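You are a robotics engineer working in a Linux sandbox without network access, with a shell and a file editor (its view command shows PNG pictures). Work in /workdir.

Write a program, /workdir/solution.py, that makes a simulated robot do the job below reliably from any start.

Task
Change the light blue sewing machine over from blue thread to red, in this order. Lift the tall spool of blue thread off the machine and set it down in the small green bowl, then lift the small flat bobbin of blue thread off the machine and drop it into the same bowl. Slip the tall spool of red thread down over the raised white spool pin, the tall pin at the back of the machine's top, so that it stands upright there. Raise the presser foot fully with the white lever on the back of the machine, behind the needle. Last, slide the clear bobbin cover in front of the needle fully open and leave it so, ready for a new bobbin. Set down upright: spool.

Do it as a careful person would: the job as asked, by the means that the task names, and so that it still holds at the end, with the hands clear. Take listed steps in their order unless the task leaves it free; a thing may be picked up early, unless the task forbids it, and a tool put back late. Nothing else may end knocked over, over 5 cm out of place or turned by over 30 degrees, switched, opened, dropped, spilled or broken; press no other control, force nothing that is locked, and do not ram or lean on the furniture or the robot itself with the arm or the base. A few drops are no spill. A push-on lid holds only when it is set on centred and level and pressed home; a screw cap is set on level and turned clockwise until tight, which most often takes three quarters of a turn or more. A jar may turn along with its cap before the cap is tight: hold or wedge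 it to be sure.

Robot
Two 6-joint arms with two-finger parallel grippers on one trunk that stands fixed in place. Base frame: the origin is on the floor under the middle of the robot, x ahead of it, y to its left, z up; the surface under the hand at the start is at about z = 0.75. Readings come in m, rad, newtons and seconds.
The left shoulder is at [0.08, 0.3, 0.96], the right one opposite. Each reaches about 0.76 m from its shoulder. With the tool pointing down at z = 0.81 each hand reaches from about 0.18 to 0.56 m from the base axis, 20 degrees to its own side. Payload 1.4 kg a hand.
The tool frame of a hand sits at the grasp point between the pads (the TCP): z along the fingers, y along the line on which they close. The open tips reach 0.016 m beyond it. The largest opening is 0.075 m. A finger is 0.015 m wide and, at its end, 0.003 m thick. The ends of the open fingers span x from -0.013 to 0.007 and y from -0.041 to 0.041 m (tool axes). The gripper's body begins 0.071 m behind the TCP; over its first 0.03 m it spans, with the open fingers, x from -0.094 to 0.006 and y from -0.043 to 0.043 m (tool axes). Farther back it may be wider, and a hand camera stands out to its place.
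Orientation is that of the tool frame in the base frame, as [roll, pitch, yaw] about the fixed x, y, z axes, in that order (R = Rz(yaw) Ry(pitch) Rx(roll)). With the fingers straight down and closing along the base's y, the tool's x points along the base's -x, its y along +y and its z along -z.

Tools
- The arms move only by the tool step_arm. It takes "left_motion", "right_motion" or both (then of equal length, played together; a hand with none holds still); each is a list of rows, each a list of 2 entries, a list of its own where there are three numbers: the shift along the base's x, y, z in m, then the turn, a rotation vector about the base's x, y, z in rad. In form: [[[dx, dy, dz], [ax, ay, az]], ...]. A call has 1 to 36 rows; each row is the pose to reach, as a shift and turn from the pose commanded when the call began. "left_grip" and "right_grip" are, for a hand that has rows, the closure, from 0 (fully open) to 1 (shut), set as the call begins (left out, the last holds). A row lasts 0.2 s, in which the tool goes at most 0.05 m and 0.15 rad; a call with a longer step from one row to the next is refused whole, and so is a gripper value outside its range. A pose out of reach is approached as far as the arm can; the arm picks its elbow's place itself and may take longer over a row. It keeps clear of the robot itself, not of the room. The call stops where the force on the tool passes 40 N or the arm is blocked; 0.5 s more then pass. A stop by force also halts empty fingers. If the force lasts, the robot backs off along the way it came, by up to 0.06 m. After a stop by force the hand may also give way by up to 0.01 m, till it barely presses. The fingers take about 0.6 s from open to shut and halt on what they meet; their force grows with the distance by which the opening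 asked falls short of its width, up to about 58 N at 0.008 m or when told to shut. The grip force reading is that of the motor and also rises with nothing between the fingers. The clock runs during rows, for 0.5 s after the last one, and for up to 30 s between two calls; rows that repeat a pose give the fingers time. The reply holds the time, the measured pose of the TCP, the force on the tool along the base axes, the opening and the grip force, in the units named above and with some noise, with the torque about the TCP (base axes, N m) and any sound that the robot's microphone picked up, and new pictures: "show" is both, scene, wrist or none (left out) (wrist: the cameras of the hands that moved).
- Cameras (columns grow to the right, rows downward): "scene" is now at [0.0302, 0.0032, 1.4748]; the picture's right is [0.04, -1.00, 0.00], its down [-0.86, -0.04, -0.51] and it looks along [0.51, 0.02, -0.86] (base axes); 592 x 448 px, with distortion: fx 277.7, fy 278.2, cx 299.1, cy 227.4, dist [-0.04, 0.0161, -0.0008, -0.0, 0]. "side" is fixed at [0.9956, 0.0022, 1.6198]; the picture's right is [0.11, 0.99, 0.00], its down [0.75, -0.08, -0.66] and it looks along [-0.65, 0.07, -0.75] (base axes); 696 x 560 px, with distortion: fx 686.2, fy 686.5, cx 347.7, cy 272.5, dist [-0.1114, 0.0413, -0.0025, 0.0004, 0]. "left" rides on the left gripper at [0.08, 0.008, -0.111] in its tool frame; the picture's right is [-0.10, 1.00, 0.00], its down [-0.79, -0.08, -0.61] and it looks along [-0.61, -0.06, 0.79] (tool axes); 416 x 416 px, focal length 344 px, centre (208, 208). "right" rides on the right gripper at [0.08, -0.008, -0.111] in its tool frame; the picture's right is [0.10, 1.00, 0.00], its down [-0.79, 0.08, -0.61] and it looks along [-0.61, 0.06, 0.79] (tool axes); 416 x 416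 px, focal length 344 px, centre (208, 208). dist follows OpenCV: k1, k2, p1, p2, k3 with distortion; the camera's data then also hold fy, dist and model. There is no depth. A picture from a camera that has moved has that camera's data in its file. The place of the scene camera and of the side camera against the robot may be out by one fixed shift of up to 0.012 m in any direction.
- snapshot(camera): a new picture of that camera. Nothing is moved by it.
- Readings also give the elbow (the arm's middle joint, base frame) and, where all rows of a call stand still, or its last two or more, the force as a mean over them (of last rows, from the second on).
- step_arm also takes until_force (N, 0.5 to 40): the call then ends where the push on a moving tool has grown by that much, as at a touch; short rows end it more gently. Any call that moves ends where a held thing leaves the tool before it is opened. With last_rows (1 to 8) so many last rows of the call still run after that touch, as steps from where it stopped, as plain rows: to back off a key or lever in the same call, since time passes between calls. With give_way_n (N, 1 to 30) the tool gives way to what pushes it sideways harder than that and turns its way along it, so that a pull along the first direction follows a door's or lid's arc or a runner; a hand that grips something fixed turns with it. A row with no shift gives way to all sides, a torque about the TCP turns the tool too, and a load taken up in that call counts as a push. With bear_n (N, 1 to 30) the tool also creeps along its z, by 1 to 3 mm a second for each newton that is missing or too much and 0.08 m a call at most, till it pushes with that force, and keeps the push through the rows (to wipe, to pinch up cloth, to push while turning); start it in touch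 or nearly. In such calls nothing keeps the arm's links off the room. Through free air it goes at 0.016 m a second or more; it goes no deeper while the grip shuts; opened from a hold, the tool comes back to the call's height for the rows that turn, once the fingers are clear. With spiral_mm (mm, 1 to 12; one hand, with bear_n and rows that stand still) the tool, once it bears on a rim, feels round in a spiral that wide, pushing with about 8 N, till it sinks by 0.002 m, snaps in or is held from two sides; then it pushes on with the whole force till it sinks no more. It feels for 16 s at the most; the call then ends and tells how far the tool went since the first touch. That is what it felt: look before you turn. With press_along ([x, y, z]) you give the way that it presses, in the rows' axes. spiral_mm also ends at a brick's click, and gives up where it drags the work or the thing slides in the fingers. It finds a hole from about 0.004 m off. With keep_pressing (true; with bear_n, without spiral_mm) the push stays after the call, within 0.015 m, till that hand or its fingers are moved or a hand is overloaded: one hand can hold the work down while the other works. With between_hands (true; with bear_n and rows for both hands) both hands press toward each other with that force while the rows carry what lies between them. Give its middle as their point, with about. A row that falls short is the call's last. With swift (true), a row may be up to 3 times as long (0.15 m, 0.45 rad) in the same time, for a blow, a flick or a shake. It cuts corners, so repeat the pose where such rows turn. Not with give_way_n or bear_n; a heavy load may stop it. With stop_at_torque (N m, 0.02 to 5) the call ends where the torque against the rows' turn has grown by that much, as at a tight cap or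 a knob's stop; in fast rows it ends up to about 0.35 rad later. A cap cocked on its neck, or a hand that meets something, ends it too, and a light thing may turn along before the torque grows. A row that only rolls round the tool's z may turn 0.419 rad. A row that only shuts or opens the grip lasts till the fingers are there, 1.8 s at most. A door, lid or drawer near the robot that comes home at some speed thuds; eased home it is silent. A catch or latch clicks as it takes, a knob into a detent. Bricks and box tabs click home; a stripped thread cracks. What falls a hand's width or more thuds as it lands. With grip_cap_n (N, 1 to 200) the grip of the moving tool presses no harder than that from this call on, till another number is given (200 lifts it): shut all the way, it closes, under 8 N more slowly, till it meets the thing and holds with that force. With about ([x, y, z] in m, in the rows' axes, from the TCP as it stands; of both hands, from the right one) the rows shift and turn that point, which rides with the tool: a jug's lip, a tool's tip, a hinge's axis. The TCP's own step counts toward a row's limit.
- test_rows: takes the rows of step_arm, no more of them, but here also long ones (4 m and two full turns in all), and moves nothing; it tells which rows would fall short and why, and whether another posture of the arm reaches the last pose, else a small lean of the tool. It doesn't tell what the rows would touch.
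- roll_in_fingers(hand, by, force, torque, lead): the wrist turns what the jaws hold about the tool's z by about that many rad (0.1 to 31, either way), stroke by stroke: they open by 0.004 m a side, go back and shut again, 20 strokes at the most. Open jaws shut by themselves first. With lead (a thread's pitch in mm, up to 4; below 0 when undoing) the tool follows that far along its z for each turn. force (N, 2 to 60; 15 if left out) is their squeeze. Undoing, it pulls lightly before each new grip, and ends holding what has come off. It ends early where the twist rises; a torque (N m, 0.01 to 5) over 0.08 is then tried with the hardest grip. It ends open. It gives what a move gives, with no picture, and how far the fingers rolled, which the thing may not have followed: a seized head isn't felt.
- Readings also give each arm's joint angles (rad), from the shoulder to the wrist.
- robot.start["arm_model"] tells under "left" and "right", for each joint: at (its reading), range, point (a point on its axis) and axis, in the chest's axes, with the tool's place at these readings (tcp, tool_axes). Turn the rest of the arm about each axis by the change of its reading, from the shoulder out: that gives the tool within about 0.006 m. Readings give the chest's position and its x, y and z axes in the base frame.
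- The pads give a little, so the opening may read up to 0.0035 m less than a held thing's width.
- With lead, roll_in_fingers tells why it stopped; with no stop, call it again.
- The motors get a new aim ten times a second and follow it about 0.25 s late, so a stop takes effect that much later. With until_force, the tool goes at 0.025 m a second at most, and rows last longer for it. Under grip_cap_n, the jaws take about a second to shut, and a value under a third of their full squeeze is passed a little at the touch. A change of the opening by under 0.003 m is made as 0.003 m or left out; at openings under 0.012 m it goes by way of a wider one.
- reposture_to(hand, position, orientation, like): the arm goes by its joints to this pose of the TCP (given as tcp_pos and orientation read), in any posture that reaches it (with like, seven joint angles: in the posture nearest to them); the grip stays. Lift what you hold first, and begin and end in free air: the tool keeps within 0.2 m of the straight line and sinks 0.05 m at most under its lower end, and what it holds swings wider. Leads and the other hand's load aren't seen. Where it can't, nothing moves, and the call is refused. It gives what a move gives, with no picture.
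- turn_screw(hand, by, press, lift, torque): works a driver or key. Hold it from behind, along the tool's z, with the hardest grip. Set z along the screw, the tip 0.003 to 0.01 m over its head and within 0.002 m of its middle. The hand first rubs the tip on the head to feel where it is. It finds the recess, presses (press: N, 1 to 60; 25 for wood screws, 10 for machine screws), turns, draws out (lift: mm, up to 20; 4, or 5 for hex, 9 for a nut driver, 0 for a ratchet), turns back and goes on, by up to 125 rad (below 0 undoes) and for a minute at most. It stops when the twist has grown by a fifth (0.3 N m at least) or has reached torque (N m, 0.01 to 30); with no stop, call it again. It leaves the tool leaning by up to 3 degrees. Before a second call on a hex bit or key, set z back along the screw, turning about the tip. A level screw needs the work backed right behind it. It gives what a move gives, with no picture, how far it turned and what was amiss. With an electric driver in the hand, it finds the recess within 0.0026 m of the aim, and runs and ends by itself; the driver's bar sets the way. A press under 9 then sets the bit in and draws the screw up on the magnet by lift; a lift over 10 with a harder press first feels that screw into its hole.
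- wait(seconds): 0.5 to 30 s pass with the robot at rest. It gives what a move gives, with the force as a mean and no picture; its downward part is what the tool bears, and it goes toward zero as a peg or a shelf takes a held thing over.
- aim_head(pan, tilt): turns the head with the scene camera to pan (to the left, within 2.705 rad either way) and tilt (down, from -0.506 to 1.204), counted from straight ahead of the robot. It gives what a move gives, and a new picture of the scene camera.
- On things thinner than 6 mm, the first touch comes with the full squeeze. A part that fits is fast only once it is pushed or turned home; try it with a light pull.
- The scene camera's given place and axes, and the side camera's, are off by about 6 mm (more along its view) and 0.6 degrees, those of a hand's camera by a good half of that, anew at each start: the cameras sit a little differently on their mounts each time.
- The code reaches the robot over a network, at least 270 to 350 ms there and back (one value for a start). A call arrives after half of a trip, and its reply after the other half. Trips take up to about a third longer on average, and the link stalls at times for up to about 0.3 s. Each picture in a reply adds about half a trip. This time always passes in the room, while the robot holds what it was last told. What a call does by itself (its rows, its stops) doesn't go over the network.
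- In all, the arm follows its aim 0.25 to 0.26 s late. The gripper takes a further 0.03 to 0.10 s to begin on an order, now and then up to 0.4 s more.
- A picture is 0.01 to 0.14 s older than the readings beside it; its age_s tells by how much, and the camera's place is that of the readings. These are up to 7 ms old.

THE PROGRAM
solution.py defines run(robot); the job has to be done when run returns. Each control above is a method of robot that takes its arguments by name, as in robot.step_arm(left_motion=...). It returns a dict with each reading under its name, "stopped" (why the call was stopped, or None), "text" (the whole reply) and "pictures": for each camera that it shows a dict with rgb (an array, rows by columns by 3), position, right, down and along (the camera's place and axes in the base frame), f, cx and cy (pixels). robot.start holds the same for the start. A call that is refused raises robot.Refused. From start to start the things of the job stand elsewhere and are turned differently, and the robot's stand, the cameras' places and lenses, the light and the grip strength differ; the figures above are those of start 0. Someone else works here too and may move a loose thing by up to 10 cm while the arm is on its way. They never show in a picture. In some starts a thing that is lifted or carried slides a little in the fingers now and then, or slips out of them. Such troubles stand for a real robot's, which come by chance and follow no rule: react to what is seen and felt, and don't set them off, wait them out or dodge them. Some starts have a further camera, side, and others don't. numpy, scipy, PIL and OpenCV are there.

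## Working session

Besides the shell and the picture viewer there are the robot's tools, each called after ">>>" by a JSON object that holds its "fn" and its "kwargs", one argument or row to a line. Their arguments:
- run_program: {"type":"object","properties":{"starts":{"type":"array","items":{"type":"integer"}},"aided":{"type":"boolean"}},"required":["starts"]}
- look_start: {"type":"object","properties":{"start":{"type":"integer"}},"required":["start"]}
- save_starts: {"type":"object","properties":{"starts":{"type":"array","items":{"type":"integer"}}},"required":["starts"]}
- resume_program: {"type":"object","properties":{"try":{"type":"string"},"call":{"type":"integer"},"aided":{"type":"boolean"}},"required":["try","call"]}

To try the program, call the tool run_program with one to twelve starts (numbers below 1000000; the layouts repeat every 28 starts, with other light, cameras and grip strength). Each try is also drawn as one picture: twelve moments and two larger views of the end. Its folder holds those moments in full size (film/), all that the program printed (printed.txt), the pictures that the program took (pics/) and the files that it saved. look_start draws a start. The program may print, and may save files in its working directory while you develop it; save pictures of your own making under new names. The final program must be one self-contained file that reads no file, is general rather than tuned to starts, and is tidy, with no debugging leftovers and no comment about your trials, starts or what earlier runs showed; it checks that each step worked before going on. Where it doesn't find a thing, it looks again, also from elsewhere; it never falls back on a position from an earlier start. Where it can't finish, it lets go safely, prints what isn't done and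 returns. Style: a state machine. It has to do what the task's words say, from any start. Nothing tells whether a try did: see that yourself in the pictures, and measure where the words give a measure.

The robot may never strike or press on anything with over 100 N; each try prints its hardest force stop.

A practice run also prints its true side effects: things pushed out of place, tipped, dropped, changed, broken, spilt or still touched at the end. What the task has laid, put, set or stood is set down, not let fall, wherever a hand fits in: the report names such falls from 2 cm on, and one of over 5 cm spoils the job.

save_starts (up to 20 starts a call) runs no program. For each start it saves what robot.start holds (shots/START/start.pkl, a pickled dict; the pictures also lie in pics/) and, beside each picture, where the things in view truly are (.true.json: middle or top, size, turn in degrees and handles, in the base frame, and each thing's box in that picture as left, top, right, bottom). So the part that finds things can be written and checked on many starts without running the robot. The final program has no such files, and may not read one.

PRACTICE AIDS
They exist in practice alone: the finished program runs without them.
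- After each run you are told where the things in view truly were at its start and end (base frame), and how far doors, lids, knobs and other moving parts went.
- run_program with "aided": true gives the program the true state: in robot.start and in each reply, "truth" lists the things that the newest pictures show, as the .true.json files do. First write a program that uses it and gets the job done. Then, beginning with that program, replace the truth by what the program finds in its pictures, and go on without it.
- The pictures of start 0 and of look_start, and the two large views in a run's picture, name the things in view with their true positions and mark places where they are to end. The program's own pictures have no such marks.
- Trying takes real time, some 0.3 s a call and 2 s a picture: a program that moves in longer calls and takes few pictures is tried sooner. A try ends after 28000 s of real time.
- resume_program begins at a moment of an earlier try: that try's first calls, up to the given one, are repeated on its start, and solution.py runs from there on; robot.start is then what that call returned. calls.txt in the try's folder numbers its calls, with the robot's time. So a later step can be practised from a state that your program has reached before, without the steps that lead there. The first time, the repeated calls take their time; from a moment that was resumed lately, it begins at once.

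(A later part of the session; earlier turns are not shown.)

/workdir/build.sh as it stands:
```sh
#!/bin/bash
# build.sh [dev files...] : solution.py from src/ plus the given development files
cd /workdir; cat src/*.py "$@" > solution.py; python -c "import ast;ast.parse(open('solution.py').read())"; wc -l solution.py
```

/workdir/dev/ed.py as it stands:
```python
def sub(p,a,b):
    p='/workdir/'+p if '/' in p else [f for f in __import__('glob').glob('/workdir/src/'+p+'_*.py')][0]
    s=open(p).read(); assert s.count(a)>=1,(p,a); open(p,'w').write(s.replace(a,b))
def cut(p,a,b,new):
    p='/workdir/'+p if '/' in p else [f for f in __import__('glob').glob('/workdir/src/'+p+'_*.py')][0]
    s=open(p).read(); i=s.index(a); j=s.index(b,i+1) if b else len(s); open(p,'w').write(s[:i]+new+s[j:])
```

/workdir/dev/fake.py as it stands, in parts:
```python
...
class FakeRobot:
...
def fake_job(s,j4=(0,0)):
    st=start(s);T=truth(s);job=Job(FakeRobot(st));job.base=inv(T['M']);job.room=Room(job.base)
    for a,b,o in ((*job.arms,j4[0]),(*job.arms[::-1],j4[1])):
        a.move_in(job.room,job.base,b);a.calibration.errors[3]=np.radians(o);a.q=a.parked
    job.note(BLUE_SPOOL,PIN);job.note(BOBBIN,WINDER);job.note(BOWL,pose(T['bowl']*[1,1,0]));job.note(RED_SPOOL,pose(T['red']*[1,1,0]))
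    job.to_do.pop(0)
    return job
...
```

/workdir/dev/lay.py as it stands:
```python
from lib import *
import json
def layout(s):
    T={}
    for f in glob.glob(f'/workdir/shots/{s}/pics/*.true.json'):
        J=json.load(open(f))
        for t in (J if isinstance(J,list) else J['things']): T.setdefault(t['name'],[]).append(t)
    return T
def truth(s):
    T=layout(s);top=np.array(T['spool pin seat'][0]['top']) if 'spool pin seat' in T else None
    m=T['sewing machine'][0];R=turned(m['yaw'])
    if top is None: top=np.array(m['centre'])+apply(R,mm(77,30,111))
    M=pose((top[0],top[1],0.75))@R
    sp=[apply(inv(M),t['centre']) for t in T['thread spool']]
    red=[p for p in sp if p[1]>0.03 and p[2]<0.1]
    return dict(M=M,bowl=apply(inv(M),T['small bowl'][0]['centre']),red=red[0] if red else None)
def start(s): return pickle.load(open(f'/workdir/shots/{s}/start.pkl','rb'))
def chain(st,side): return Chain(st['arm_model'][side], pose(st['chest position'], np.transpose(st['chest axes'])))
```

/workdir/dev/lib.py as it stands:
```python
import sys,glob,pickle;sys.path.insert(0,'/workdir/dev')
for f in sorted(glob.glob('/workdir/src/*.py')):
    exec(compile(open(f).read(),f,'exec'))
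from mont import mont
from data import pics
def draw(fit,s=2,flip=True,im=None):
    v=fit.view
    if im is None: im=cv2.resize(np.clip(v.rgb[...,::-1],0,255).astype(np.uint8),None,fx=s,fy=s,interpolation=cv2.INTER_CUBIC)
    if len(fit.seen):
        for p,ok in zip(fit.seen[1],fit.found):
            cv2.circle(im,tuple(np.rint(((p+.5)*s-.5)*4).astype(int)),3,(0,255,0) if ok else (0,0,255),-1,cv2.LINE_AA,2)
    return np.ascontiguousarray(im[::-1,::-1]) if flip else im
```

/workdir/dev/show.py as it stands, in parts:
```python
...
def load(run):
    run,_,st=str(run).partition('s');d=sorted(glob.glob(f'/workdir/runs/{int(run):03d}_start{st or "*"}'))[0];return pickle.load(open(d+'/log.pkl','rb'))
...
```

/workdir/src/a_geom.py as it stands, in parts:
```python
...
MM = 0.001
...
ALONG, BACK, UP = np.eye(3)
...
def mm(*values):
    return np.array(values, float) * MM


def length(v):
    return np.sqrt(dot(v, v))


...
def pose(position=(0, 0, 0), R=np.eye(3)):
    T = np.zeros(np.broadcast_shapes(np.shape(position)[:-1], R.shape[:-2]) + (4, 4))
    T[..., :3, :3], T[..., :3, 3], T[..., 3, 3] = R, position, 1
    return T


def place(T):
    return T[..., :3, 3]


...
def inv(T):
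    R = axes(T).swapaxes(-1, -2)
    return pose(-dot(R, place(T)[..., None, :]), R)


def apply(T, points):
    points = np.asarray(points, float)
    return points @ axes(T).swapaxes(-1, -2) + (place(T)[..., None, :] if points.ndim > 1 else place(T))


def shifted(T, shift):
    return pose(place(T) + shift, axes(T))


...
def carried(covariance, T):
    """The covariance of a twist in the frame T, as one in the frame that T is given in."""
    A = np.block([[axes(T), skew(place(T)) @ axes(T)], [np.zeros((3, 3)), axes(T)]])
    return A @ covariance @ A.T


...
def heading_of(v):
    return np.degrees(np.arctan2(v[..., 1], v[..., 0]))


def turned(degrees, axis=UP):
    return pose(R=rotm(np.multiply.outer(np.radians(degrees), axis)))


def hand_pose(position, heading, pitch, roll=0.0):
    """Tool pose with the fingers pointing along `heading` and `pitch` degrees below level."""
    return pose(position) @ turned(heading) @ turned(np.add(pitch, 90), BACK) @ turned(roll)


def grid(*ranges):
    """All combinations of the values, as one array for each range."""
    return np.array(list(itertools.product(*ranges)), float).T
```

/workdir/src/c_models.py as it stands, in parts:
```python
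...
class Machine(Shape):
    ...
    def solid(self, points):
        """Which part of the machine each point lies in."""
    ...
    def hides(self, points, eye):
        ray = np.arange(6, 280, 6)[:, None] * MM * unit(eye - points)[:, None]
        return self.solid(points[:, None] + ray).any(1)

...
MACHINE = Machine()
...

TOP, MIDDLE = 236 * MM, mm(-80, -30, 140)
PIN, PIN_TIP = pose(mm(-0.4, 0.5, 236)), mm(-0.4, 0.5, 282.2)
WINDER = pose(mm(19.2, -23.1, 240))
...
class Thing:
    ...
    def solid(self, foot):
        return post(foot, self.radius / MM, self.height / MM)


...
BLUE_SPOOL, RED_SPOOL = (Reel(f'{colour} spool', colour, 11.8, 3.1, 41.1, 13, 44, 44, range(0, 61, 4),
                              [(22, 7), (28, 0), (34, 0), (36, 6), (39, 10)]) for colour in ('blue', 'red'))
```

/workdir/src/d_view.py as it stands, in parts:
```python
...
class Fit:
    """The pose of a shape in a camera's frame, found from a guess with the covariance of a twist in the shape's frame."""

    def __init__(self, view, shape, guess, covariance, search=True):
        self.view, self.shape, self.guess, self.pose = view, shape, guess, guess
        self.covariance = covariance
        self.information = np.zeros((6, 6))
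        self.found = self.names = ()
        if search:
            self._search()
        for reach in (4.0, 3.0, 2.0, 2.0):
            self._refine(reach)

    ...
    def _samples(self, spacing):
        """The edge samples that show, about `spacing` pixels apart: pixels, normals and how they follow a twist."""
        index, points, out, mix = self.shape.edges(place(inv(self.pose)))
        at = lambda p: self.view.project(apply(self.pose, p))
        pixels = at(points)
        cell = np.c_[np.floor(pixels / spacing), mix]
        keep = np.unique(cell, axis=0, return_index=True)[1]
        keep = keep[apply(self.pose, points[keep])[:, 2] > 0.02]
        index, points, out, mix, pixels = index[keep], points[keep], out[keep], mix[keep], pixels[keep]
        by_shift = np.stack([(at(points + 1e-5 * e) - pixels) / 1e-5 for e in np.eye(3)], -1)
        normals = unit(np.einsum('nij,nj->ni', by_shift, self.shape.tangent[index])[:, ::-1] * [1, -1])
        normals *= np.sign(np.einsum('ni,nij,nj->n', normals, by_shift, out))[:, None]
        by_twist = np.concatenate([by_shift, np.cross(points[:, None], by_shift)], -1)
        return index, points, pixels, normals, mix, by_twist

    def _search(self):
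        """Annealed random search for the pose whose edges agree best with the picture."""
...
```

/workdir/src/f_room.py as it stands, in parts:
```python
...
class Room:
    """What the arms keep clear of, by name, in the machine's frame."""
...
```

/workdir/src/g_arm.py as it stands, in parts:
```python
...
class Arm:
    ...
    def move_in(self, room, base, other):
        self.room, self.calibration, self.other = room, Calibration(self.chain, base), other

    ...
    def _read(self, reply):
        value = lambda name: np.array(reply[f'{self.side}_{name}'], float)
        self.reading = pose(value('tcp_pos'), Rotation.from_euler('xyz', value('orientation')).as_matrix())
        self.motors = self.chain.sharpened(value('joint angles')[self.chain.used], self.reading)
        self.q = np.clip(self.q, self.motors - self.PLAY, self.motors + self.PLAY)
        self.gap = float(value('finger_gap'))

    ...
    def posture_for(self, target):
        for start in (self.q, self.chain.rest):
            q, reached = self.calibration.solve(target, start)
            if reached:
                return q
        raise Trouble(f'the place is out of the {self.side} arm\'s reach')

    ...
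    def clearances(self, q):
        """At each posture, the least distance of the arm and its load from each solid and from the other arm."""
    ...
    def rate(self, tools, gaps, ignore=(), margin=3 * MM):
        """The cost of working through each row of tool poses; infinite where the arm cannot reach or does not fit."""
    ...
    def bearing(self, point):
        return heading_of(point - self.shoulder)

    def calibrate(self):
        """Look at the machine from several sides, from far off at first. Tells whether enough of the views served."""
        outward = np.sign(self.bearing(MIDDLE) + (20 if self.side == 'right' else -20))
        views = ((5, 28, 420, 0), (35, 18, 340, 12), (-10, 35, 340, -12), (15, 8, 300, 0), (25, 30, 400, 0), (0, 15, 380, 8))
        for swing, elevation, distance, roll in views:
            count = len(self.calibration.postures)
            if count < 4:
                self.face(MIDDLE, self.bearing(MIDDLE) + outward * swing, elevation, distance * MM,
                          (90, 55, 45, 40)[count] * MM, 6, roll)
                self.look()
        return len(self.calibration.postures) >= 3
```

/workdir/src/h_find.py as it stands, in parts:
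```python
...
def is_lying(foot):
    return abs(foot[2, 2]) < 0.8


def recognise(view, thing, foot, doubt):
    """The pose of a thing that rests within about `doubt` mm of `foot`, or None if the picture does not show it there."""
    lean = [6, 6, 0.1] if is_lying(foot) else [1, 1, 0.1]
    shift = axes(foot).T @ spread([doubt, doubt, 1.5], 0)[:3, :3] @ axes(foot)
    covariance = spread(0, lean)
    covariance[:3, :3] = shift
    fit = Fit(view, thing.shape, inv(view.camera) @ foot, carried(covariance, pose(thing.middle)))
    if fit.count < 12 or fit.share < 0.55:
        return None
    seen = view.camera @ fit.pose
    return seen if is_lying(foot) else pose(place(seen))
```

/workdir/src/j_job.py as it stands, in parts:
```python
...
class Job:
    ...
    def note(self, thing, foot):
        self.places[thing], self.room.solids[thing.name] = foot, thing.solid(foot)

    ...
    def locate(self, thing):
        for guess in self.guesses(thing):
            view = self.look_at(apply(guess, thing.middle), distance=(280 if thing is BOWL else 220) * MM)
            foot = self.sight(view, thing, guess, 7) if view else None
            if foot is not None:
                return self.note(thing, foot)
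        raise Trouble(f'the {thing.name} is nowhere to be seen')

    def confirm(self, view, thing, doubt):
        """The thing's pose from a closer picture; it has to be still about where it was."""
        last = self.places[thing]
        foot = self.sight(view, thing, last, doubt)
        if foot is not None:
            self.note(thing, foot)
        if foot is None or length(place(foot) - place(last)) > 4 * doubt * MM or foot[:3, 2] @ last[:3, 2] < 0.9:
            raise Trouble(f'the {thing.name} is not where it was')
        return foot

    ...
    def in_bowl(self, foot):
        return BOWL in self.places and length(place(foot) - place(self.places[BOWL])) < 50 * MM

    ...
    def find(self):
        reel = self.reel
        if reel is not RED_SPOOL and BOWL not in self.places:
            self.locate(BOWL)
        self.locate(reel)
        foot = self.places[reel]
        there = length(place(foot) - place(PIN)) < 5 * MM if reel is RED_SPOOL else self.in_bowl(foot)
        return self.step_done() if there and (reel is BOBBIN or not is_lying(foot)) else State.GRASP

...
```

```bash
cd /workdir/dev && cat > /tmp/t.py <<'E'
from fake import *
job=fake_job(4);arm=job.arms[1]
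print(arm.bearing(MIDDLE),arm.shoulder*1e3,place(arm.tool)*1e3,place(job.arms[0].tool)*1e3)
point=MIDDLE;heading=arm.bearing(MIDDLE)+5;elevation=28;distance=.42;below=6;roll=0;margin=.09
swing, rise, farther = grid(range(-60, 61, 10), range(-21, 31, 7), (-40, 0, 40, 90, 150, 230))
sights = hand_pose(point, heading + swing, elevation + rise, roll) @ pose(-np.outer(distance + farther * MM, UP))
tools = sights @ turned(90) @ turned(-below, ALONG) @ inv(arm.camera)
cost = (swing / 15) ** 2 + (rise / 10) ** 2 + (farther / 50) ** 2
r=arm.rate(tools[:, None], [arm.gap], ('plate', 'mast'), margin);cost+=r
print(np.isfinite(r).sum())
names=list(job.room.solids)+['other']
for b in np.argsort(cost)[:np.isfinite(cost).sum()][:25]:
    c=arm.clearances(arm.posture_for(tools[b]));print(swing[b],rise[b],farther[b],round(cost[b],1),names[c.argmin()],round(c.min()*1e3),apply(inv(job.base),place(tools[b]))*1e3)
E
python < /tmp/t.py
```

```text
11.327011262241713 [-855.5 -185.3  210. ] [-714.2 -326.7  300. ] [-289.9   97.6  300. ]
107
0.0 -7.0 0.0 3.7 other 92 [ 392.7  133.5 1005.4]
-10.0 -7.0 0.0 4.1 other 49 [ 355.6  158.7 1005.4]
0.0 -7.0 40.0 4.1 table 100 [ 374.8  100.7 1019.7]
-10.0 -7.0 40.0 4.5 other 63 [ 332.2  129.6 1019.7]
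10.0 -7.0 40.0 4.7 table 100 [ 421.7   79.6 1019.7]
0.0 -14.0 0.0 4.8 table 100 [386.9 122.8 973.1]
-10.0 -14.0 0.0 5.3 other 68 [348.  149.3 973.1]
10.0 -14.0 0.0 5.3 table 100 [429.7 103.5 973.1]
0.0 -14.0 40.0 5.4 table 100 [368.2  88.7 982.8]
0.0 -14.0 -40.0 5.7 other 93 [405.5 156.9 963.5]
-10.0 -14.0 40.0 5.9 other 85 [323.7 119.  982.8]
10.0 -14.0 40.0 5.9 table 100 [417.3  66.7 982.8]
-20.0 -7.0 40.0 6.0 other 16 [ 295.4  165.4 1019.7]
-20.0 -7.0 0.0 6.0 other 5 [ 323.4  190.1 1005.4]
-10.0 -14.0 -40.0 6.1 other 51 [372.2 179.6 963.5]
10.0 -14.0 -40.0 6.3 top 92 [442.2 140.3 963.5]
-20.0 -14.0 0.0 6.6 other 24 [314.3 182.1 973.1]
0.0 -7.0 90.0 6.7 table 100 [ 352.4   59.7 1037.6]
-10.0 -7.0 90.0 7.1 other 89 [ 303.1   93.1 1037.6]
20.0 -14.0 0.0 7.1 table 100 [475.3  91.9 973.1]
10.0 -7.0 90.0 7.2 table 100 [ 406.7   35.4 1037.6]
-20.0 -14.0 40.0 7.2 other 41 [285.2 156.4 982.8]
0.0 -21.0 0.0 7.3 table 100 [383.  115.7 939.6]
20.0 -14.0 40.0 7.4 table 100 [469.5  53.6 982.8]
-20.0 -14.0 -40.0 7.6 other 8 [343.4 207.7 963.5]
```

```bash
cd /workdir/dev && cat > /tmp/t.py <<'E'
from fake import *
from show import load
D=load('22s4');M=inv(D['base']);T=truth(4)['M']
print(place(M)*1e3,heading_of(M[:3,0]),place(T)*1e3,heading_of(T[:3,0]))
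for f in D['fits'][:8]: print(f['call'],f['count'],f['share'],f['names'][:2])
for e in D['log']: print(e['name'],list(e['kw']),e['o'].get('stopped'),e['o']['right_tcp_pos'],e['o']['left_tcp_pos'])
st=D['log'][0]['o'];job=Job(FakeRobot(st));job.base=D['base'];job.room=Room(job.base)
for a,b in (job.arms,job.arms[::-1]):
    a.move_in(job.room,job.base,b);a._read(D['log'][3]['o'])
arm=job.arms[1];print(arm.camera,arm.gap)
point=MIDDLE;heading=arm.bearing(MIDDLE)+5;elevation=28;distance=.42;below=6;roll=0;margin=.09
swing, rise, farther = grid(range(-60, 61, 10), range(-21, 31, 7), (-40, 0, 40, 90, 150, 230))
sights = hand_pose(point, heading + swing, elevation + rise, roll) @ pose(-np.outer(distance + farther * MM, UP))
tools = sights @ turned(90) @ turned(-below, ALONG) @ inv(arm.camera)
r=arm.rate(tools[:, None], [arm.gap], ('plate', 'mast'), margin);print(np.isfinite(r).sum(),MACHINE.solid(point))
E
python < /tmp/t.py
```

```text
[558.9 438.5 747.4] 44.160439450665166 [554. 436. 750.] 45.0
0 216 0.8674698795180723 ['finger']
0 219 0.9163179916317992 ['finger']
3 35 0.5384615384615384 ['base', 'body']
3 75 0.8064516129032258 ['base', 'body']
3 14 0.1891891891891892 ['base', 'body']
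3 18 0.16666666666666666 ['base', 'body']
4 33 0.4852941176470588 ['base', 'body']
4 72 0.7912087912087912 ['base', 'body']
start [] None [0.3967, -0.3001, 0.8843] [0.2983, 0.2439, 0.8843]
step_arm ['left_motion'] None [0.3967, -0.3003, 0.8843] [0.2795, 0.3019, 1.0497]
step_arm ['right_motion'] None [0.2793, -0.2994, 1.0508] [0.2795, 0.3019, 1.0496]Traceback (most recent call last):
  File "<stdin>", line 6, in <module>
KeyError: 'right_tcp_pos'
```

```bash
cd /workdir/dev && sed -i 's/^for e in D.*//; s/D\[.log.\]\[3\]/D["log"][2]/' /tmp/t.py && cat >> /tmp/t.py <<'E'
print(arm.q,arm.parked,arm.chain.rest, arm.bearing(MIDDLE))
cost = (swing / 15) ** 2 + (rise / 10) ** 2 + (farther / 50) ** 2+r
names=list(job.room.solids)+['other']
for b in np.argsort(cost)[:np.isfinite(cost).sum()][:5]:
    c=arm.clearances(arm.posture_for(tools[b]));print(swing[b],rise[b],farther[b],round(cost[b],1),names[c.argmin()],round(c.min()*1e3),apply(inv(job.base),place(tools[b]))*1e3)
print(MACHINE.hides(np.tile(point, (len(cost), 1)), place(sights)).mean())
E
python < /tmp/t.py | tail -14
```

```text
4 33 0.4852941176470588 ['base', 'body']
4 72 0.7912087912087912 ['base', 'body']
[[ 0.1 -0.8 -0.6  0.1]
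 [ 1.   0.1  0.1 -0. ]
 [ 0.  -0.6  0.8 -0.1]
 [ 0.   0.   0.   1. ]] 0.075
108 0
[ 0.  -0.6  2.1  1.   1.6  0. ] [ 0.  -0.6  2.1  1.   1.6  0. ] [-0.   0.5  1.6  1.   1.6 -0. ] 12.030970829780422
0.0 -7.0 0.0 3.7 other 94 [ 395.8  135.7 1001.5]
-10.0 -7.0 0.0 4.1 other 51 [ 358.8  161.1 1001.6]
0.0 -7.0 40.0 4.1 table 100 [ 377.8  102.9 1015.7]
-10.0 -7.0 40.0 4.5 other 63 [ 335.3  131.9 1015.8]
10.0 -7.0 40.0 4.7 table 100 [ 424.7   81.8 1015.6]
0.9230769230769231
```

```bash
cd /workdir/dev && cat > /tmp/t.py <<'E'
from ed import *
sub('c',"TOP, MIDDLE = 236 * MM, mm(-80, -30, 140)","TOP, MIDDLE = 236 * MM, mm(-80, -30, 164)")
sub('g',"(90, 55, 45, 40)[count] * MM, 6, roll)","(90, 55, 45, 40)[count] * MM, 3, roll)")
sub('d',"def __init__(self, view, shape, guess, covariance, search=True):\n        self.view, self.shape, self.guess, self.pose = view, shape, guess, guess\n        self.covariance = covariance\n",
 "def __init__(self, view, shape, guess, covariance, hidden=None):\n        self.view, self.shape, self.guess, self.pose = view, shape, guess, guess\n        self.covariance, self.hidden = covariance, hidden\n")
sub('d',"        if search:\n            self._search()\n","        self._search()\n")
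sub('d',"        keep = keep[apply(self.pose, points[keep])[:, 2] > 0.02]\n","        keep = keep[apply(self.pose, points[keep])[:, 2] > 0.02]\n        keep = keep[~self.hidden(apply(self.pose, points[keep]))] if self.hidden else keep\n")
sub('d','''    """The pose of a shape in a camera's frame, found from a guess with the covariance of a twist in the shape's frame."""''',
'''    """The pose of a shape in a camera's frame, found from a guess with the covariance of a twist in the shape's frame.

    `hidden` tells for points in the camera's frame whether something covers them.
    """''')
cut('h',"    fit = Fit(view, thing.shape, inv(view.camera) @ foot","XXXX" and None,'''    fit = Fit(view, thing.shape, inv(view.camera) @ foot, carried(covariance, pose(thing.middle)), behind_machine(view))
    if fit.count < 12 or fit.share < 0.55:
        return None
    seen = view.camera @ fit.pose
    sight = apply(seen, thing.middle) - place(view.camera)
    by_size = (0.2 * MM / thing.radius) ** -2        # blur makes the distance of a small thing doubtful
    by_guess = sight / mm(doubt, doubt, 1.5) ** 2
    seen = shifted(seen, sight * (by_guess @ (place(foot) - place(seen))) / (by_guess @ sight + by_size))
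    return seen if is_lying(foot) else pose(place(seen))


''')
sub('h',"def recognise(view","""def behind_machine(view):
    return lambda points: MACHINE.hides(apply(view.camera, points) - 1.5 * MM * UP, place(view.camera))


def recognise(view""")
sub('j',"""            if foot is not None:
                return self.note(thing, foot)
""","""            if foot is not None:
                seats = [seat for seat in (PIN, WINDER) if length(place(seat) - place(foot)) < 5 * MM and not is_lying(foot)]
                return self.note(thing, seats[0] if seats else foot)
""")
sub('j',"""        last = self.places[thing]
        foot =""","""        last = self.places[thing]
        if MACHINE.hides(apply(last, [1.3 * thing.middle]), place(view.camera))[0]:
            return last
        foot =""")
sub('j',"there = length(place(foot) - place(PIN)) < 5 * MM if reel is RED_SPOOL else self.in_bowl(foot)","there = foot is PIN if reel is RED_SPOOL else self.in_bowl(foot)")
E
python < /tmp/t.py; grep -n "search=" ../src/*.py; cd .. && ./build.sh dev/hook.py
```

```text
1923 solution.py
```

>>> {"fn": "run_program", "kwargs": {
  "starts": [1,4,21,38,26,7],
  "aided": true
}}

```text
start 1: the program ran to its end; ended at 610 s after 221 calls; force stops 0; side effects: none; picture: runs/023_start1/film.png
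truly, at the start (base frame, m): thread spool middle [0.65, -0.033, 1.008], turned 0.0 degrees; small bowl middle [0.299, -0.136, 0.773], turned -130.0 degrees; wound bobbin middle [0.67, -0.056, 0.996], turned 0.0 degrees; thread spool middle [0.673, 0.086, 0.772], turned -74.0 degrees; spool pin seat top [0.65, -0.033, 0.986], turned 0.0 degrees; presser foot lever middle [0.501, 0.009, 0.885], turned to -0.0 degrees (shut 0.0, open 55.0); empty bobbin middle [0.545, -0.35, 0.756], turned 0.0 degrees; wound bobbin middle [0.535, -0.23, 0.756], turned 0.0 degrees; tension dial middle [0.517, -0.104, 0.954], turned to 80.0 degrees (shut 0.0, open 160.0); stitch dial middle [0.574, -0.12, 0.947], turned to 40.0 degrees (shut 0.0, open 280.0); presser foot middle [0.5, -0.038, 0.843], slid to -0.0 (shut 0.0, open 0.008); dotted cotton patch middle [0.602, -0.486, 0.751], its own corners [[0.539, -0.574, 0.751], [0.667, -0.568, 0.751], [0.662, -0.401, 0.751], [0.535, -0.408, 0.752]], 100% lying open; sewing machine middle [0.573, -0.063, 0.875], turned 0.0 degrees; reverse lever middle [0.655, -0.113, 0.851], slid to -0.0 (shut 0.0, open 0.012); accessory drawer middle [0.615, -0.085, 0.767], slid to 0.0 (shut 0.0, open 0.06); thread spool middle [0.725, -0.34, 0.772], turned 0.0 degrees
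truly, at the end (base frame, m): thread spool middle [0.295, -0.133, 0.779], turned 33.0 degrees; small bowl middle [0.295, -0.136, 0.773], turned -130.0 degrees; wound bobbin middle [0.279, -0.144, 0.767], turned 106.0 degrees; thread spool middle [0.65, -0.033, 1.008], turned -81.0 degrees; spool pin seat top [0.65, -0.033, 0.986], turned 0.0 degrees; presser foot lever middle [0.501, 0.01, 0.913], turned to 54.9 degrees (shut 0.0, open 55.0); bobbin cover middle [0.503, -0.125, 0.816], slid to 0.034 (shut 0.0, open 0.034); tension dial middle [0.517, -0.105, 0.954], turned to 80.0 degrees (shut 0.0, open 160.0); stitch dial middle [0.574, -0.12, 0.947], turned to 40.0 degrees (shut 0.0, open 280.0); needle bar middle [0.502, -0.051, 0.873], slid to 0.0004 (shut 0.0, open 0.022); wound bobbin middle [0.535, -0.23, 0.756], turned 0.0 degrees; presser foot middle [0.5, -0.038, 0.851], slid to 0.0078 (shut 0.0, open 0.008); empty bobbin middle [0.545, -0.35, 0.756], turned 0.0 degrees; sewing machine middle [0.573, -0.064, 0.875], turned 0.0 degrees
truly, parts that move: presser foot lever turns from 0 (shut) to 55 (open) degrees: -0 at the start, -0 to 55 on the way, 54.9 at the end; tension dial turns from 0 (shut) to 160 (open) degrees: 80 at the start, 80 to 80 on the way, 80 at the end; stitch dial turns from 0 (shut) to 280 (open) degrees: 40 at the start, 40 to 40 on the way, 40 at the end; presser foot slides from 0 (shut) to 8 (open) mm: -0 at the start, -0 to 7.8 on the way, 7.8 at the end; reverse lever slides from 0 (shut) to 12 (open) mm: -0 at the start, -0 to -0 on the way, -0 at the end; accessory drawer slides from 0 (shut) to 60 (open) mm: 0 at the start, 0 to 0 on the way, 0 at the end; bobbin cover slides from 0 (shut) to 34 (open) mm: 0 at the start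, 0 to 34 on the way, 34 at the end; handwheel turns from 0 (shut) to 360 (open) degrees: -0 at the start, -0 to -0 on the way, 0 at the end
GRASP: the red spool is not where it was

start 4: the program ran to its end; ended at 417 s after 170 calls; force stops 0; side effects: none; picture: runs/023_start4/film.png
truly, at the start (base frame, m): thread spool middle [0.554, 0.436, 1.008], turned 45.0 degrees; small bowl middle [0.439, 0.103, 0.773], turned -45.0 degrees; wound bobbin middle [0.584, 0.434, 0.996], turned 45.0 degrees; thread spool middle [0.494, 0.574, 0.772], turned 68.0 degrees; spool pin seat top [0.554, 0.436, 0.986], turned 45.0 degrees; presser foot lever middle [0.419, 0.361, 0.885], turned to -0.0 degrees (shut 0.0, open 55.0); bobbin cover middle [0.491, 0.291, 0.816], slid to 0.0 (shut 0.0, open 0.034); presser foot middle [0.451, 0.327, 0.843], slid to -0.0 (shut 0.0, open 0.008); sewing machine middle [0.521, 0.36, 0.875], turned 45.0 degrees; stitch dial middle [0.561, 0.321, 0.947], turned to 40.0 degrees (shut 0.0, open 280.0); wound bobbin middle [0.612, 0.216, 0.756], turned 45.0 degrees; power switch middle [0.639, 0.44, 0.853], slid to -0.0 (shut 0.0, open 0.01); handwheel middle [0.624, 0.464, 0.94], turned to -0.0 degrees (shut 0.0, open 360.0); power plug middle [0.611, 0.479, 0.802], turned 135.0 degrees; pedal plug middle [0.639, 0.448, 0.809], turned 135.0 degrees; empty bobbin middle [0.704, 0.138, 0.756], turned 45.0 degrees
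truly, at the end (base frame, m): thread spool middle [0.443, 0.101, 0.779], turned 40.0 degrees; small bowl middle [0.439, 0.103, 0.773], turned -45.0 degrees; wound bobbin middle [0.424, 0.092, 0.767], turned 147.0 degrees; thread spool middle [0.554, 0.437, 1.008], turned 84.0 degrees; spool pin seat top [0.554, 0.436, 0.986], turned 45.0 degrees; presser foot lever middle [0.418, 0.361, 0.913], turned to 54.9 degrees (shut 0.0, open 55.0); bobbin cover middle [0.515, 0.267, 0.816], slid to 0.034 (shut 0.0, open 0.034); needle bar middle [0.462, 0.319, 0.873], slid to 0.0004 (shut 0.0, open 0.022); presser foot middle [0.451, 0.327, 0.851], slid to 0.0078 (shut 0.0, open 0.008); stitch dial middle [0.561, 0.321, 0.947], turned to 40.0 degrees (shut 0.0, open 280.0); spool pin middle [0.554, 0.436, 1.007], slid to 0.0294 (shut 0.0, open 0.032); sewing machine middle [0.521, 0.36, 0.875], turned 45.0 degrees; winder spindle middle [0.584, 0.434, 0.995], turned to 1.1 degrees (shut 0.0, open 360.0); handwheel middle [0.624, 0.464, 0.94], turned to 0.0 degrees (shut 0.0, open 360.0); power switch middle [0.639, 0.44, 0.853], slid to -0.0 (shut 0.0, open 0.01)
truly, parts that move: presser foot lever turns from 0 (shut) to 55 (open) degrees: -0 at the start, -0 to 55 on the way, 54.9 at the end; bobbin cover slides from 0 (shut) to 34 (open) mm: 0 at the start, 0 to 34 on the way, 34 at the end; presser foot slides from 0 (shut) to 8 (open) mm: -0 at the start, -0 to 7.8 on the way, 7.8 at the end; stitch dial turns from 0 (shut) to 280 (open) degrees: 40 at the start, 40 to 40 on the way, 40 at the end; power switch slides from 0 (shut) to 10 (open) mm: -0 at the start, -0 to -0 on the way, -0 at the end; handwheel turns from 0 (shut) to 360 (open) degrees: -0 at the start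, -0 to -0 on the way, 0 at the end; tension dial turns from 0 (shut) to 160 (open) degrees: 80 at the start, 80 to 80 on the way, 80 at the end; needle bar slides from 0 (shut) to 22 (open) mm: 0.3 at the start, 0.1 to 0.4 on the way, 0.4 at the end

start 21: the program ran to its end; ended at 509 s after 190 calls; force stops 0; side effects: none; picture: runs/023_start21/film.png
truly, at the start (base frame, m): thread spool middle [0.65, -0.083, 1.008], turned 0.0 degrees; small bowl middle [0.318, -0.114, 0.773], turned -45.0 degrees; wound bobbin middle [0.67, -0.106, 0.996], turned 0.0 degrees; thread spool middle [0.668, 0.019, 0.772], turned 143.0 degrees; spool pin seat top [0.65, -0.083, 0.986], turned 0.0 degrees; presser foot lever middle [0.501, -0.041, 0.885], turned to -0.0 degrees (shut 0.0, open 55.0); bobbin cover middle [0.503, -0.141, 0.816], slid to 0.0 (shut 0.0, open 0.034); wound bobbin middle [0.535, -0.28, 0.756], turned 0.0 degrees; stitch dial middle [0.574, -0.17, 0.947], turned to 40.0 degrees (shut 0.0, open 280.0); presser foot middle [0.5, -0.088, 0.843], slid to -0.0 (shut 0.0, open 0.008); sewing machine middle [0.573, -0.113, 0.875], turned 0.0 degrees; dotted cotton patch middle [0.602, -0.536, 0.751], its own corners [[0.539, -0.624, 0.751], [0.667, -0.618, 0.751], [0.662, -0.451, 0.751], [0.535, -0.458, 0.752]], 100% lying open; winder spindle middle [0.67, -0.106, 0.995], turned to -0.0 degrees (shut 0.0, open 360.0); power switch middle [0.713, -0.141, 0.853], slid to -0.0 (shut 0.0, open 0.01); thread spool middle [0.725, -0.39, 0.772], turned 0.0 degrees; pedal plug middle [0.718, -0.135, 0.809], turned 90.0 degrees
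truly, at the end (base frame, m): thread spool middle [0.318, -0.11, 0.779], turned 51.0 degrees; small bowl middle [0.318, -0.114, 0.773], turned -45.0 degrees; wound bobbin middle [0.316, -0.13, 0.767], turned 2.0 degrees; thread spool middle [0.65, -0.083, 1.008], turned 130.0 degrees; spool pin seat top [0.65, -0.083, 0.986], turned 0.0 degrees; presser foot lever middle [0.501, -0.04, 0.913], turned to 54.9 degrees (shut 0.0, open 55.0); bobbin cover middle [0.503, -0.175, 0.816], slid to 0.034 (shut 0.0, open 0.034); tension dial middle [0.517, -0.155, 0.954], turned to 80.0 degrees (shut 0.0, open 160.0); stitch dial middle [0.574, -0.17, 0.947], turned to 40.0 degrees (shut 0.0, open 280.0); needle bar middle [0.502, -0.101, 0.873], slid to 0.0002 (shut 0.0, open 0.022); presser foot middle [0.5, -0.088, 0.851], slid to 0.0078 (shut 0.0, open 0.008); wound bobbin middle [0.535, -0.28, 0.756], turned 0.0 degrees; sewing machine middle [0.573, -0.114, 0.875], turned 0.0 degrees; empty bobbin middle [0.545, -0.4, 0.756], turned 0.0 degrees; winder spindle middle [0.67, -0.106, 0.995], turned to -0.4 degrees (shut 0.0, open 360.0); reverse lever middle [0.656, -0.163, 0.851], slid to -0.0 (shut 0.0, open 0.012)
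truly, parts that move: presser foot lever turns from 0 (shut) to 55 (open) degrees: -0 at the start, -0 to 55 on the way, 54.9 at the end; bobbin cover slides from 0 (shut) to 34 (open) mm: 0 at the start, 0 to 34 on the way, 34 at the end; stitch dial turns from 0 (shut) to 280 (open) degrees: 40 at the start, 40 to 40 on the way, 40 at the end; presser foot slides from 0 (shut) to 8 (open) mm: -0 at the start, -0 to 7.8 on the way, 7.8 at the end; winder spindle turns from 0 (shut) to 360 (open) degrees: -0 at the start, -0.4 to -0 on the way, -0.4 at the end; power switch slides from 0 (shut) to 10 (open) mm: -0 at the start, -0 to -0 on the way, -0 at the end; handwheel turns from 0 (shut) to 360 (open) degrees: -0 at the start, -0 to -0 on the way, -0 at the end; tension dial turns from 0 (shut) to 160 (open) degrees: 80 at the start, 80 to 80 on the way, 80 at the end
OPEN_COVER: the cover is not fully open

start 38: the program ran to its end; ended at 525 s after 201 calls; force stops 0; side effects: none; picture: runs/023_start38/film.png
truly, at the start (base frame, m): thread spool middle [0.65, -0.033, 1.008], turned 0.0 degrees; small bowl middle [0.335, -0.189, 0.773], turned -94.0 degrees; wound bobbin middle [0.67, -0.056, 0.996], turned 0.0 degrees; thread spool middle [0.713, 0.114, 0.772], turned -57.0 degrees; spool pin seat top [0.65, -0.033, 0.986], turned 0.0 degrees; presser foot lever middle [0.501, 0.009, 0.885], turned to -0.0 degrees (shut 0.0, open 55.0); empty bobbin middle [0.545, -0.35, 0.756], turned 0.0 degrees; wound bobbin middle [0.535, -0.23, 0.756], turned 0.0 degrees; stitch dial middle [0.574, -0.12, 0.947], turned to 40.0 degrees (shut 0.0, open 280.0); presser foot middle [0.5, -0.038, 0.843], slid to -0.0 (shut 0.0, open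 0.008); dotted cotton patch middle [0.602, -0.486, 0.751], its own corners [[0.539, -0.574, 0.751], [0.667, -0.568, 0.751], [0.662, -0.401, 0.751], [0.535, -0.408, 0.752]], 100% lying open; sewing machine middle [0.573, -0.063, 0.875], turned 0.0 degrees; reverse lever middle [0.655, -0.113, 0.851], slid to -0.0 (shut 0.0, open 0.012); accessory drawer middle [0.615, -0.085, 0.767], slid to 0.0 (shut 0.0, open 0.06); thread spool middle [0.725, -0.34, 0.772], turned 0.0 degrees; power switch middle [0.713, -0.091, 0.853], slid to -0.0 (shut 0.0, open 0.01)
truly, at the end (base frame, m): thread spool middle [0.336, -0.184, 0.779], turned 40.0 degrees; small bowl middle [0.335, -0.189, 0.773], turned -94.0 degrees; wound bobbin middle [0.322, -0.2, 0.767], turned -21.0 degrees; thread spool middle [0.65, -0.034, 1.008], turned -67.0 degrees; spool pin seat top [0.65, -0.033, 0.986], turned 0.0 degrees; presser foot lever middle [0.501, 0.01, 0.913], turned to 54.9 degrees (shut 0.0, open 55.0); bobbin cover middle [0.503, -0.125, 0.816], slid to 0.034 (shut 0.0, open 0.034); tension dial middle [0.517, -0.105, 0.954], turned to 80.0 degrees (shut 0.0, open 160.0); stitch dial middle [0.574, -0.12, 0.947], turned to 40.0 degrees (shut 0.0, open 280.0); needle bar middle [0.502, -0.051, 0.873], slid to 0.0002 (shut 0.0, open 0.022); presser foot middle [0.5, -0.038, 0.851], slid to 0.0078 (shut 0.0, open 0.008); wound bobbin middle [0.535, -0.23, 0.756], turned 0.0 degrees; empty bobbin middle [0.545, -0.35, 0.756], turned 0.0 degrees; sewing machine middle [0.573, -0.064, 0.875], turned 0.0 degrees
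truly, parts that move: presser foot lever turns from 0 (shut) to 55 (open) degrees: -0 at the start, -0 to 55 on the way, 54.9 at the end; stitch dial turns from 0 (shut) to 280 (open) degrees: 40 at the start, 40 to 40 on the way, 40 at the end; presser foot slides from 0 (shut) to 8 (open) mm: -0 at the start, -0 to 7.8 on the way, 7.8 at the end; reverse lever slides from 0 (shut) to 12 (open) mm: -0 at the start, -0 to -0 on the way, -0 at the end; accessory drawer slides from 0 (shut) to 60 (open) mm: 0 at the start, 0 to 0 on the way, 0 at the end; power switch slides from 0 (shut) to 10 (open) mm: -0 at the start, -0 to -0 on the way, -0 at the end; handwheel turns from 0 (shut) to 360 (open) degrees: -0 at the start, -0 to -0 on the way, -0 at the end; bobbin cover slides from 0 (shut) to 34 (open) mm: 0 at the start, 0 to 34 on the way, 34 at the end

start 26: the program ran to its end; ended at 585 s after 236 calls; force stops 0; side effects: none; picture: runs/023_start26/film.png
truly, at the start (base frame, m): thread spool middle [0.65, -0.083, 1.008], turned 0.0 degrees; small bowl middle [0.316, -0.128, 0.773], turned -114.0 degrees; wound bobbin middle [0.67, -0.106, 0.996], turned 0.0 degrees; thread spool middle [0.673, 0.024, 0.772], turned 31.0 degrees; spool pin seat top [0.65, -0.083, 0.986], turned 0.0 degrees; presser foot lever middle [0.501, -0.041, 0.885], turned to -0.0 degrees (shut 0.0, open 55.0); bobbin cover middle [0.503, -0.141, 0.816], slid to 0.0 (shut 0.0, open 0.034); wound bobbin middle [0.535, -0.28, 0.756], turned 0.0 degrees; empty bobbin middle [0.545, -0.4, 0.756], turned 0.0 degrees; stitch dial middle [0.574, -0.17, 0.947], turned to 40.0 degrees (shut 0.0, open 280.0); presser foot middle [0.5, -0.088, 0.843], slid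 to -0.0 (shut 0.0, open 0.008); sewing machine middle [0.573, -0.113, 0.875], turned 0.0 degrees; dotted cotton patch middle [0.602, -0.536, 0.751], its own corners [[0.539, -0.624, 0.751], [0.667, -0.618, 0.751], [0.662, -0.451, 0.751], [0.535, -0.458, 0.752]], 100% lying open; power switch middle [0.713, -0.141, 0.853], slid to -0.0 (shut 0.0, open 0.01); thread spool middle [0.725, -0.39, 0.772], turned 0.0 degrees; pedal plug middle [0.718, -0.135, 0.809], turned 90.0 degrees
truly, at the end (base frame, m): thread spool middle [0.315, -0.127, 0.779], turned 67.0 degrees; small bowl middle [0.316, -0.128, 0.773], turned -114.0 degrees; wound bobbin middle [0.3, -0.144, 0.767], turned -27.0 degrees; thread spool middle [0.649, -0.084, 1.008], turned 18.0 degrees; spool pin seat top [0.65, -0.083, 0.986], turned 0.0 degrees; presser foot lever middle [0.501, -0.04, 0.913], turned to 54.9 degrees (shut 0.0, open 55.0); bobbin cover middle [0.503, -0.175, 0.816], slid to 0.034 (shut 0.0, open 0.034); tension dial middle [0.517, -0.155, 0.954], turned to 80.0 degrees (shut 0.0, open 160.0); stitch dial middle [0.574, -0.17, 0.947], turned to 40.0 degrees (shut 0.0, open 280.0); needle bar middle [0.502, -0.101, 0.873], slid to 0.0003 (shut 0.0, open 0.022); presser foot middle [0.5, -0.088, 0.851], slid to 0.0078 (shut 0.0, open 0.008); wound bobbin middle [0.535, -0.28, 0.756], turned 0.0 degrees; sewing machine middle [0.573, -0.114, 0.875], turned 0.0 degrees; empty bobbin middle [0.545, -0.4, 0.756], turned 0.0 degrees; reverse lever middle [0.656, -0.163, 0.851], slid to -0.0 (shut 0.0, open 0.012)
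truly, parts that move: presser foot lever turns from 0 (shut) to 55 (open) degrees: -0 at the start, -0 to 55 on the way, 54.9 at the end; bobbin cover slides from 0 (shut) to 34 (open) mm: 0 at the start, 0 to 34 on the way, 34 at the end; stitch dial turns from 0 (shut) to 280 (open) degrees: 40 at the start, 40 to 40 on the way, 40 at the end; presser foot slides from 0 (shut) to 8 (open) mm: -0 at the start, -0 to 7.8 on the way, 7.8 at the end; power switch slides from 0 (shut) to 10 (open) mm: -0 at the start, -0 to -0 on the way, -0 at the end; handwheel turns from 0 (shut) to 360 (open) degrees: -0 at the start, -0 to -0 on the way, 0 at the end; tension dial turns from 0 (shut) to 160 (open) degrees: 80 at the start, 80 to 80 on the way, 80 at the end; reverse lever slides from 0 (shut) to 12 (open) mm: -0 at the start, -0 to -0 on the way, -0 at the end
OPEN_COVER: the cover is not fully open

start 7: the program ran to its end; ended at 464 s after 158 calls; force stops 0; side effects: none; picture: runs/023_start7/film.png
truly, at the start (base frame, m): thread spool middle [0.65, 0.017, 1.008], turned 0.0 degrees; small bowl middle [0.322, -0.165, 0.773], turned 104.0 degrees; wound bobbin middle [0.67, -0.006, 0.996], turned 0.0 degrees; thread spool middle [0.677, 0.135, 0.772], turned -92.0 degrees; spool pin seat top [0.65, 0.017, 0.986], turned 0.0 degrees; presser foot lever middle [0.501, 0.059, 0.885], turned to -0.0 degrees (shut 0.0, open 55.0); bobbin cover middle [0.503, -0.041, 0.816], slid to 0.0 (shut 0.0, open 0.034); empty bobbin middle [0.545, -0.3, 0.756], turned 0.0 degrees; wound bobbin middle [0.535, -0.18, 0.756], turned 0.0 degrees; dotted cotton patch middle [0.602, -0.436, 0.751], its own corners [[0.539, -0.524, 0.751], [0.667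, -0.518, 0.751], [0.662, -0.351, 0.751], [0.535, -0.358, 0.752]], 100% lying open; tension dial middle [0.517, -0.054, 0.954], turned to 80.0 degrees (shut 0.0, open 160.0); stitch dial middle [0.574, -0.07, 0.947], turned to 40.0 degrees (shut 0.0, open 280.0); presser foot middle [0.5, 0.012, 0.843], slid to -0.0 (shut 0.0, open 0.008); sewing machine middle [0.573, -0.013, 0.875], turned 0.0 degrees; thread spool middle [0.725, -0.29, 0.772], turned 0.0 degrees; reverse lever middle [0.655, -0.063, 0.851], slid to -0.0 (shut 0.0, open 0.012)
truly, at the end (base frame, m): thread spool middle [0.322, -0.169, 0.779], turned -73.0 degrees; small bowl middle [0.322, -0.165, 0.773], turned 105.0 degrees; wound bobbin middle [0.307, -0.179, 0.767], turned -45.0 degrees; thread spool middle [0.554, -0.019, 1.008], turned -100.0 degrees; spool pin seat top [0.65, 0.017, 0.986], turned 0.0 degrees; presser foot lever middle [0.501, 0.059, 0.885], turned to -0.0 degrees (shut 0.0, open 55.0); bobbin cover middle [0.503, -0.041, 0.816], slid to 0.0 (shut 0.0, open 0.034); tension dial middle [0.517, -0.054, 0.954], turned to 80.0 degrees (shut 0.0, open 160.0); stitch dial middle [0.574, -0.07, 0.947], turned to 40.0 degrees (shut 0.0, open 280.0); spool pin middle [0.65, 0.017, 1.01], slid to 0.032 (shut 0.0, open 0.032); winder spindle middle [0.67, -0.006, 0.995], turned to -0.8 degrees (shut 0.0, open 360.0); sewing machine middle [0.573, -0.013, 0.875], turned 0.0 degrees; handwheel middle [0.72, -0.013, 0.94], turned to 0.0 degrees (shut 0.0, open 360.0); presser foot middle [0.5, 0.012, 0.843], slid to -0.0 (shut 0.0, open 0.008); reverse lever middle [0.655, -0.063, 0.851], slid to -0.0 (shut 0.0, open 0.012); power switch middle [0.713, -0.041, 0.853], slid to -0.0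 (shut 0.0, open 0.01)
truly, parts that move: presser foot lever turns from 0 (shut) to 55 (open) degrees: -0 at the start, -0 to -0 on the way, -0 at the end; bobbin cover slides from 0 (shut) to 34 (open) mm: 0 at the start, 0 to 0 on the way, 0 at the end; tension dial turns from 0 (shut) to 160 (open) degrees: 80 at the start, 80 to 80 on the way, 80 at the end; stitch dial turns from 0 (shut) to 280 (open) degrees: 40 at the start, 40 to 40 on the way, 40 at the end; presser foot slides from 0 (shut) to 8 (open) mm: -0 at the start, -0 to -0 on the way, -0 at the end; reverse lever slides from 0 (shut) to 12 (open) mm: -0 at the start, -0 to -0 on the way, -0 at the end; accessory drawer slides from 0 (shut) to 60 (open) mm: 0 at the start, 0 to 0 on the way, 0 at the end; handwheel turns from 0 (shut) to 360 (open) degrees: -0 at the start, -0 to -0 on the way, 0 at the end
GRASP: the red spool is not where it was
GRASP: the red spool is not where it was
GRASP: the red spool is not where it was
DEV STOP
```

```bash
cd /workdir/runs; for d in 023_*; do echo $d $(grep -c . $d/out.txt) $(grep '^==' $d/out.txt | tail -1); done
```

```text
023_start1 219 == CLEAR_HANDS #220 t=827
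023_start21 173 == CLEAR_HANDS #189 t=642
023_start26 231 == CLEAR_HANDS #235 t=741
023_start38 196 == CLEAR_HANDS #200 t=688
023_start4 156 == CLEAR_HANDS #169 t=499
023_start7 160 == GRASP #152 t=599
```

```bash
cd /workdir/runs; tail -42 023_start7/out.txt | cut -c1-150; echo; grep -B6 -A6 "^GRASP" 023_start1/out.txt | cut -c1-150
```

```text
  #126 glide miss [ 2.  -0.6  2.4 -0.3 -0.3 -0.2] q3 1.28
== FIND #126 t=513
  #129 gap 74.9
  #130 l look 62 0.61 ok moved [ 0.4  0.3 -0.1  0.  -0.   0. ] at [-181.2   24.1  335.3] h-30 p53
    recognise red spool 47 0.87 [-97.8 -36.5 236.1] guess [-97.6 -34.9 236. ] 
== GRASP #130 t=522
  #133 gap 45.1
  #134 l look 82 0.98 ok moved [-1.1  0.3  0.3  0.   0.   0. ] at [-124.3   -4.6  284.9] h-50 p12
    recognise red spool 44 0.66 [-95.9 -37.4 237. ] guess [-97.8 -36.5 236.1] 
  #135 glide miss [-1.1  0.8 -1.5  0.2  0.1  0.2] q3 1.64
  #136 l look 32 1.00 BAD moved [0. 0. 0. 0. 0. 0.] at [-96.8 -36.9 270.5] h-50 p12
    recognise red spool 21 0.53 None guess [-95.9 -37.4 237. ] 
GRASP: the red spool is not where it was
== RECOVER #136 t=544
  #137 glide miss [ 0.2 -0.5  1.  -0.1 -0.3 -0. ] q3 1.80
== FIND #137 t=548
  #140 gap 74.9
  #141 l look 61 0.64 ok moved [-0.1 -0.2  0.  -0.  -0.  -0. ] at [-181.    21.4  336.6] h-31 p53
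    recognise red spool 47 0.87 [-98.1 -34.9 236.7] guess [-95.9 -37.4 237. ] 
== GRASP #141 t=558
  #144 gap 45.1
  #145 l look 78 0.93 ok moved [-0.  -0.   0.1  0.   0.   0. ] at [-124.9   -3.8  285.9] h-50 p12
    recognise red spool 44 0.70 [-96.3 -37.9 236.9] guess [-98.1 -34.9 236.7] 
  #146 glide miss [-0.1 -0.1 -1.2  0.   0.2 -0.1] q3 1.63
  #147 l look 31 0.97 BAD moved [0. 0. 0. 0. 0. 0.] at [-96.2 -38.1 270.8] h-50 p12
    recognise red spool 21 0.53 None guess [-96.3 -37.9 236.9] 
GRASP: the red spool is not where it was
== RECOVER #147 t=583
  #148 glide miss [-0.1 -0.1 -0.9 -0.2 -0.1  0.1] q3 1.80
== FIND #148 t=587
  #151 gap 74.9
  #152 l look 71 0.68 ok moved [-0.1 -0.   0.  -0.  -0.  -0. ] at [-180.4   21.5  330.3] h-31 p54
    recognise red spool 52 0.88 [-98.  -35.1 236.5] guess [-96.3 -37.9 236.9] 
== GRASP #152 t=599
  #155 gap 45.1
  #156 l look 79 0.94 ok moved [ 0. -0.  0.  0.  0.  0.] at [-123.8   -4.1  287.6] h-50 p12
    recognise red spool 50 0.74 [-96.2 -37.7 236.9] guess [-98.  -35.1 236.5] 
  #157 glide miss [-0.9 -0.2  0.8 -0.1  0.2 -0. ] q3 1.64
  #158 l look 29 1.00 BAD moved [0. 0. 0. 0. 0. 0.] at [-97.  -38.  272.8] h-50 p12
    recognise red spool 20 0.47 None guess [-96.2 -37.7 236.9] 
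GRASP: the red spool is not where it was
DEV STOP

    recognise red spool 39 0.95 [ 20.5 119.7   0.1] guess [ 17.9 120.8   0. ] 
== GRASP #111 t=400
  #115 gap 44.0
  #116 l look 52 0.78 ok moved [ 0.1 -1.7 -1.2 -0.1  0.2 -0. ] at [-11.1 130.   63.1] h-20 p36
    recognise red spool 9 0.10 None guess [ 20.5 119.7   0.1] 
    recognise red spool 32 0.44 None guess [-54.9 100.9  13. ] lying
GRASP: the red spool is not where it was
== RECOVER #116 t=437
== FIND #116 t=437
  #119 gap 75.1
  #120 l look 34 1.00 BAD moved [0. 0. 0. 0. 0. 0.] at [-70.8 156.1 104.7] h-16 p61
    recognise red spool 0 0.00 None guess [ 20.5 119.7   0.1] 
    recognise red spool 62 0.91 [-68.2 135.4   0.6] guess [-71.9 137.3  -0. ] 
```

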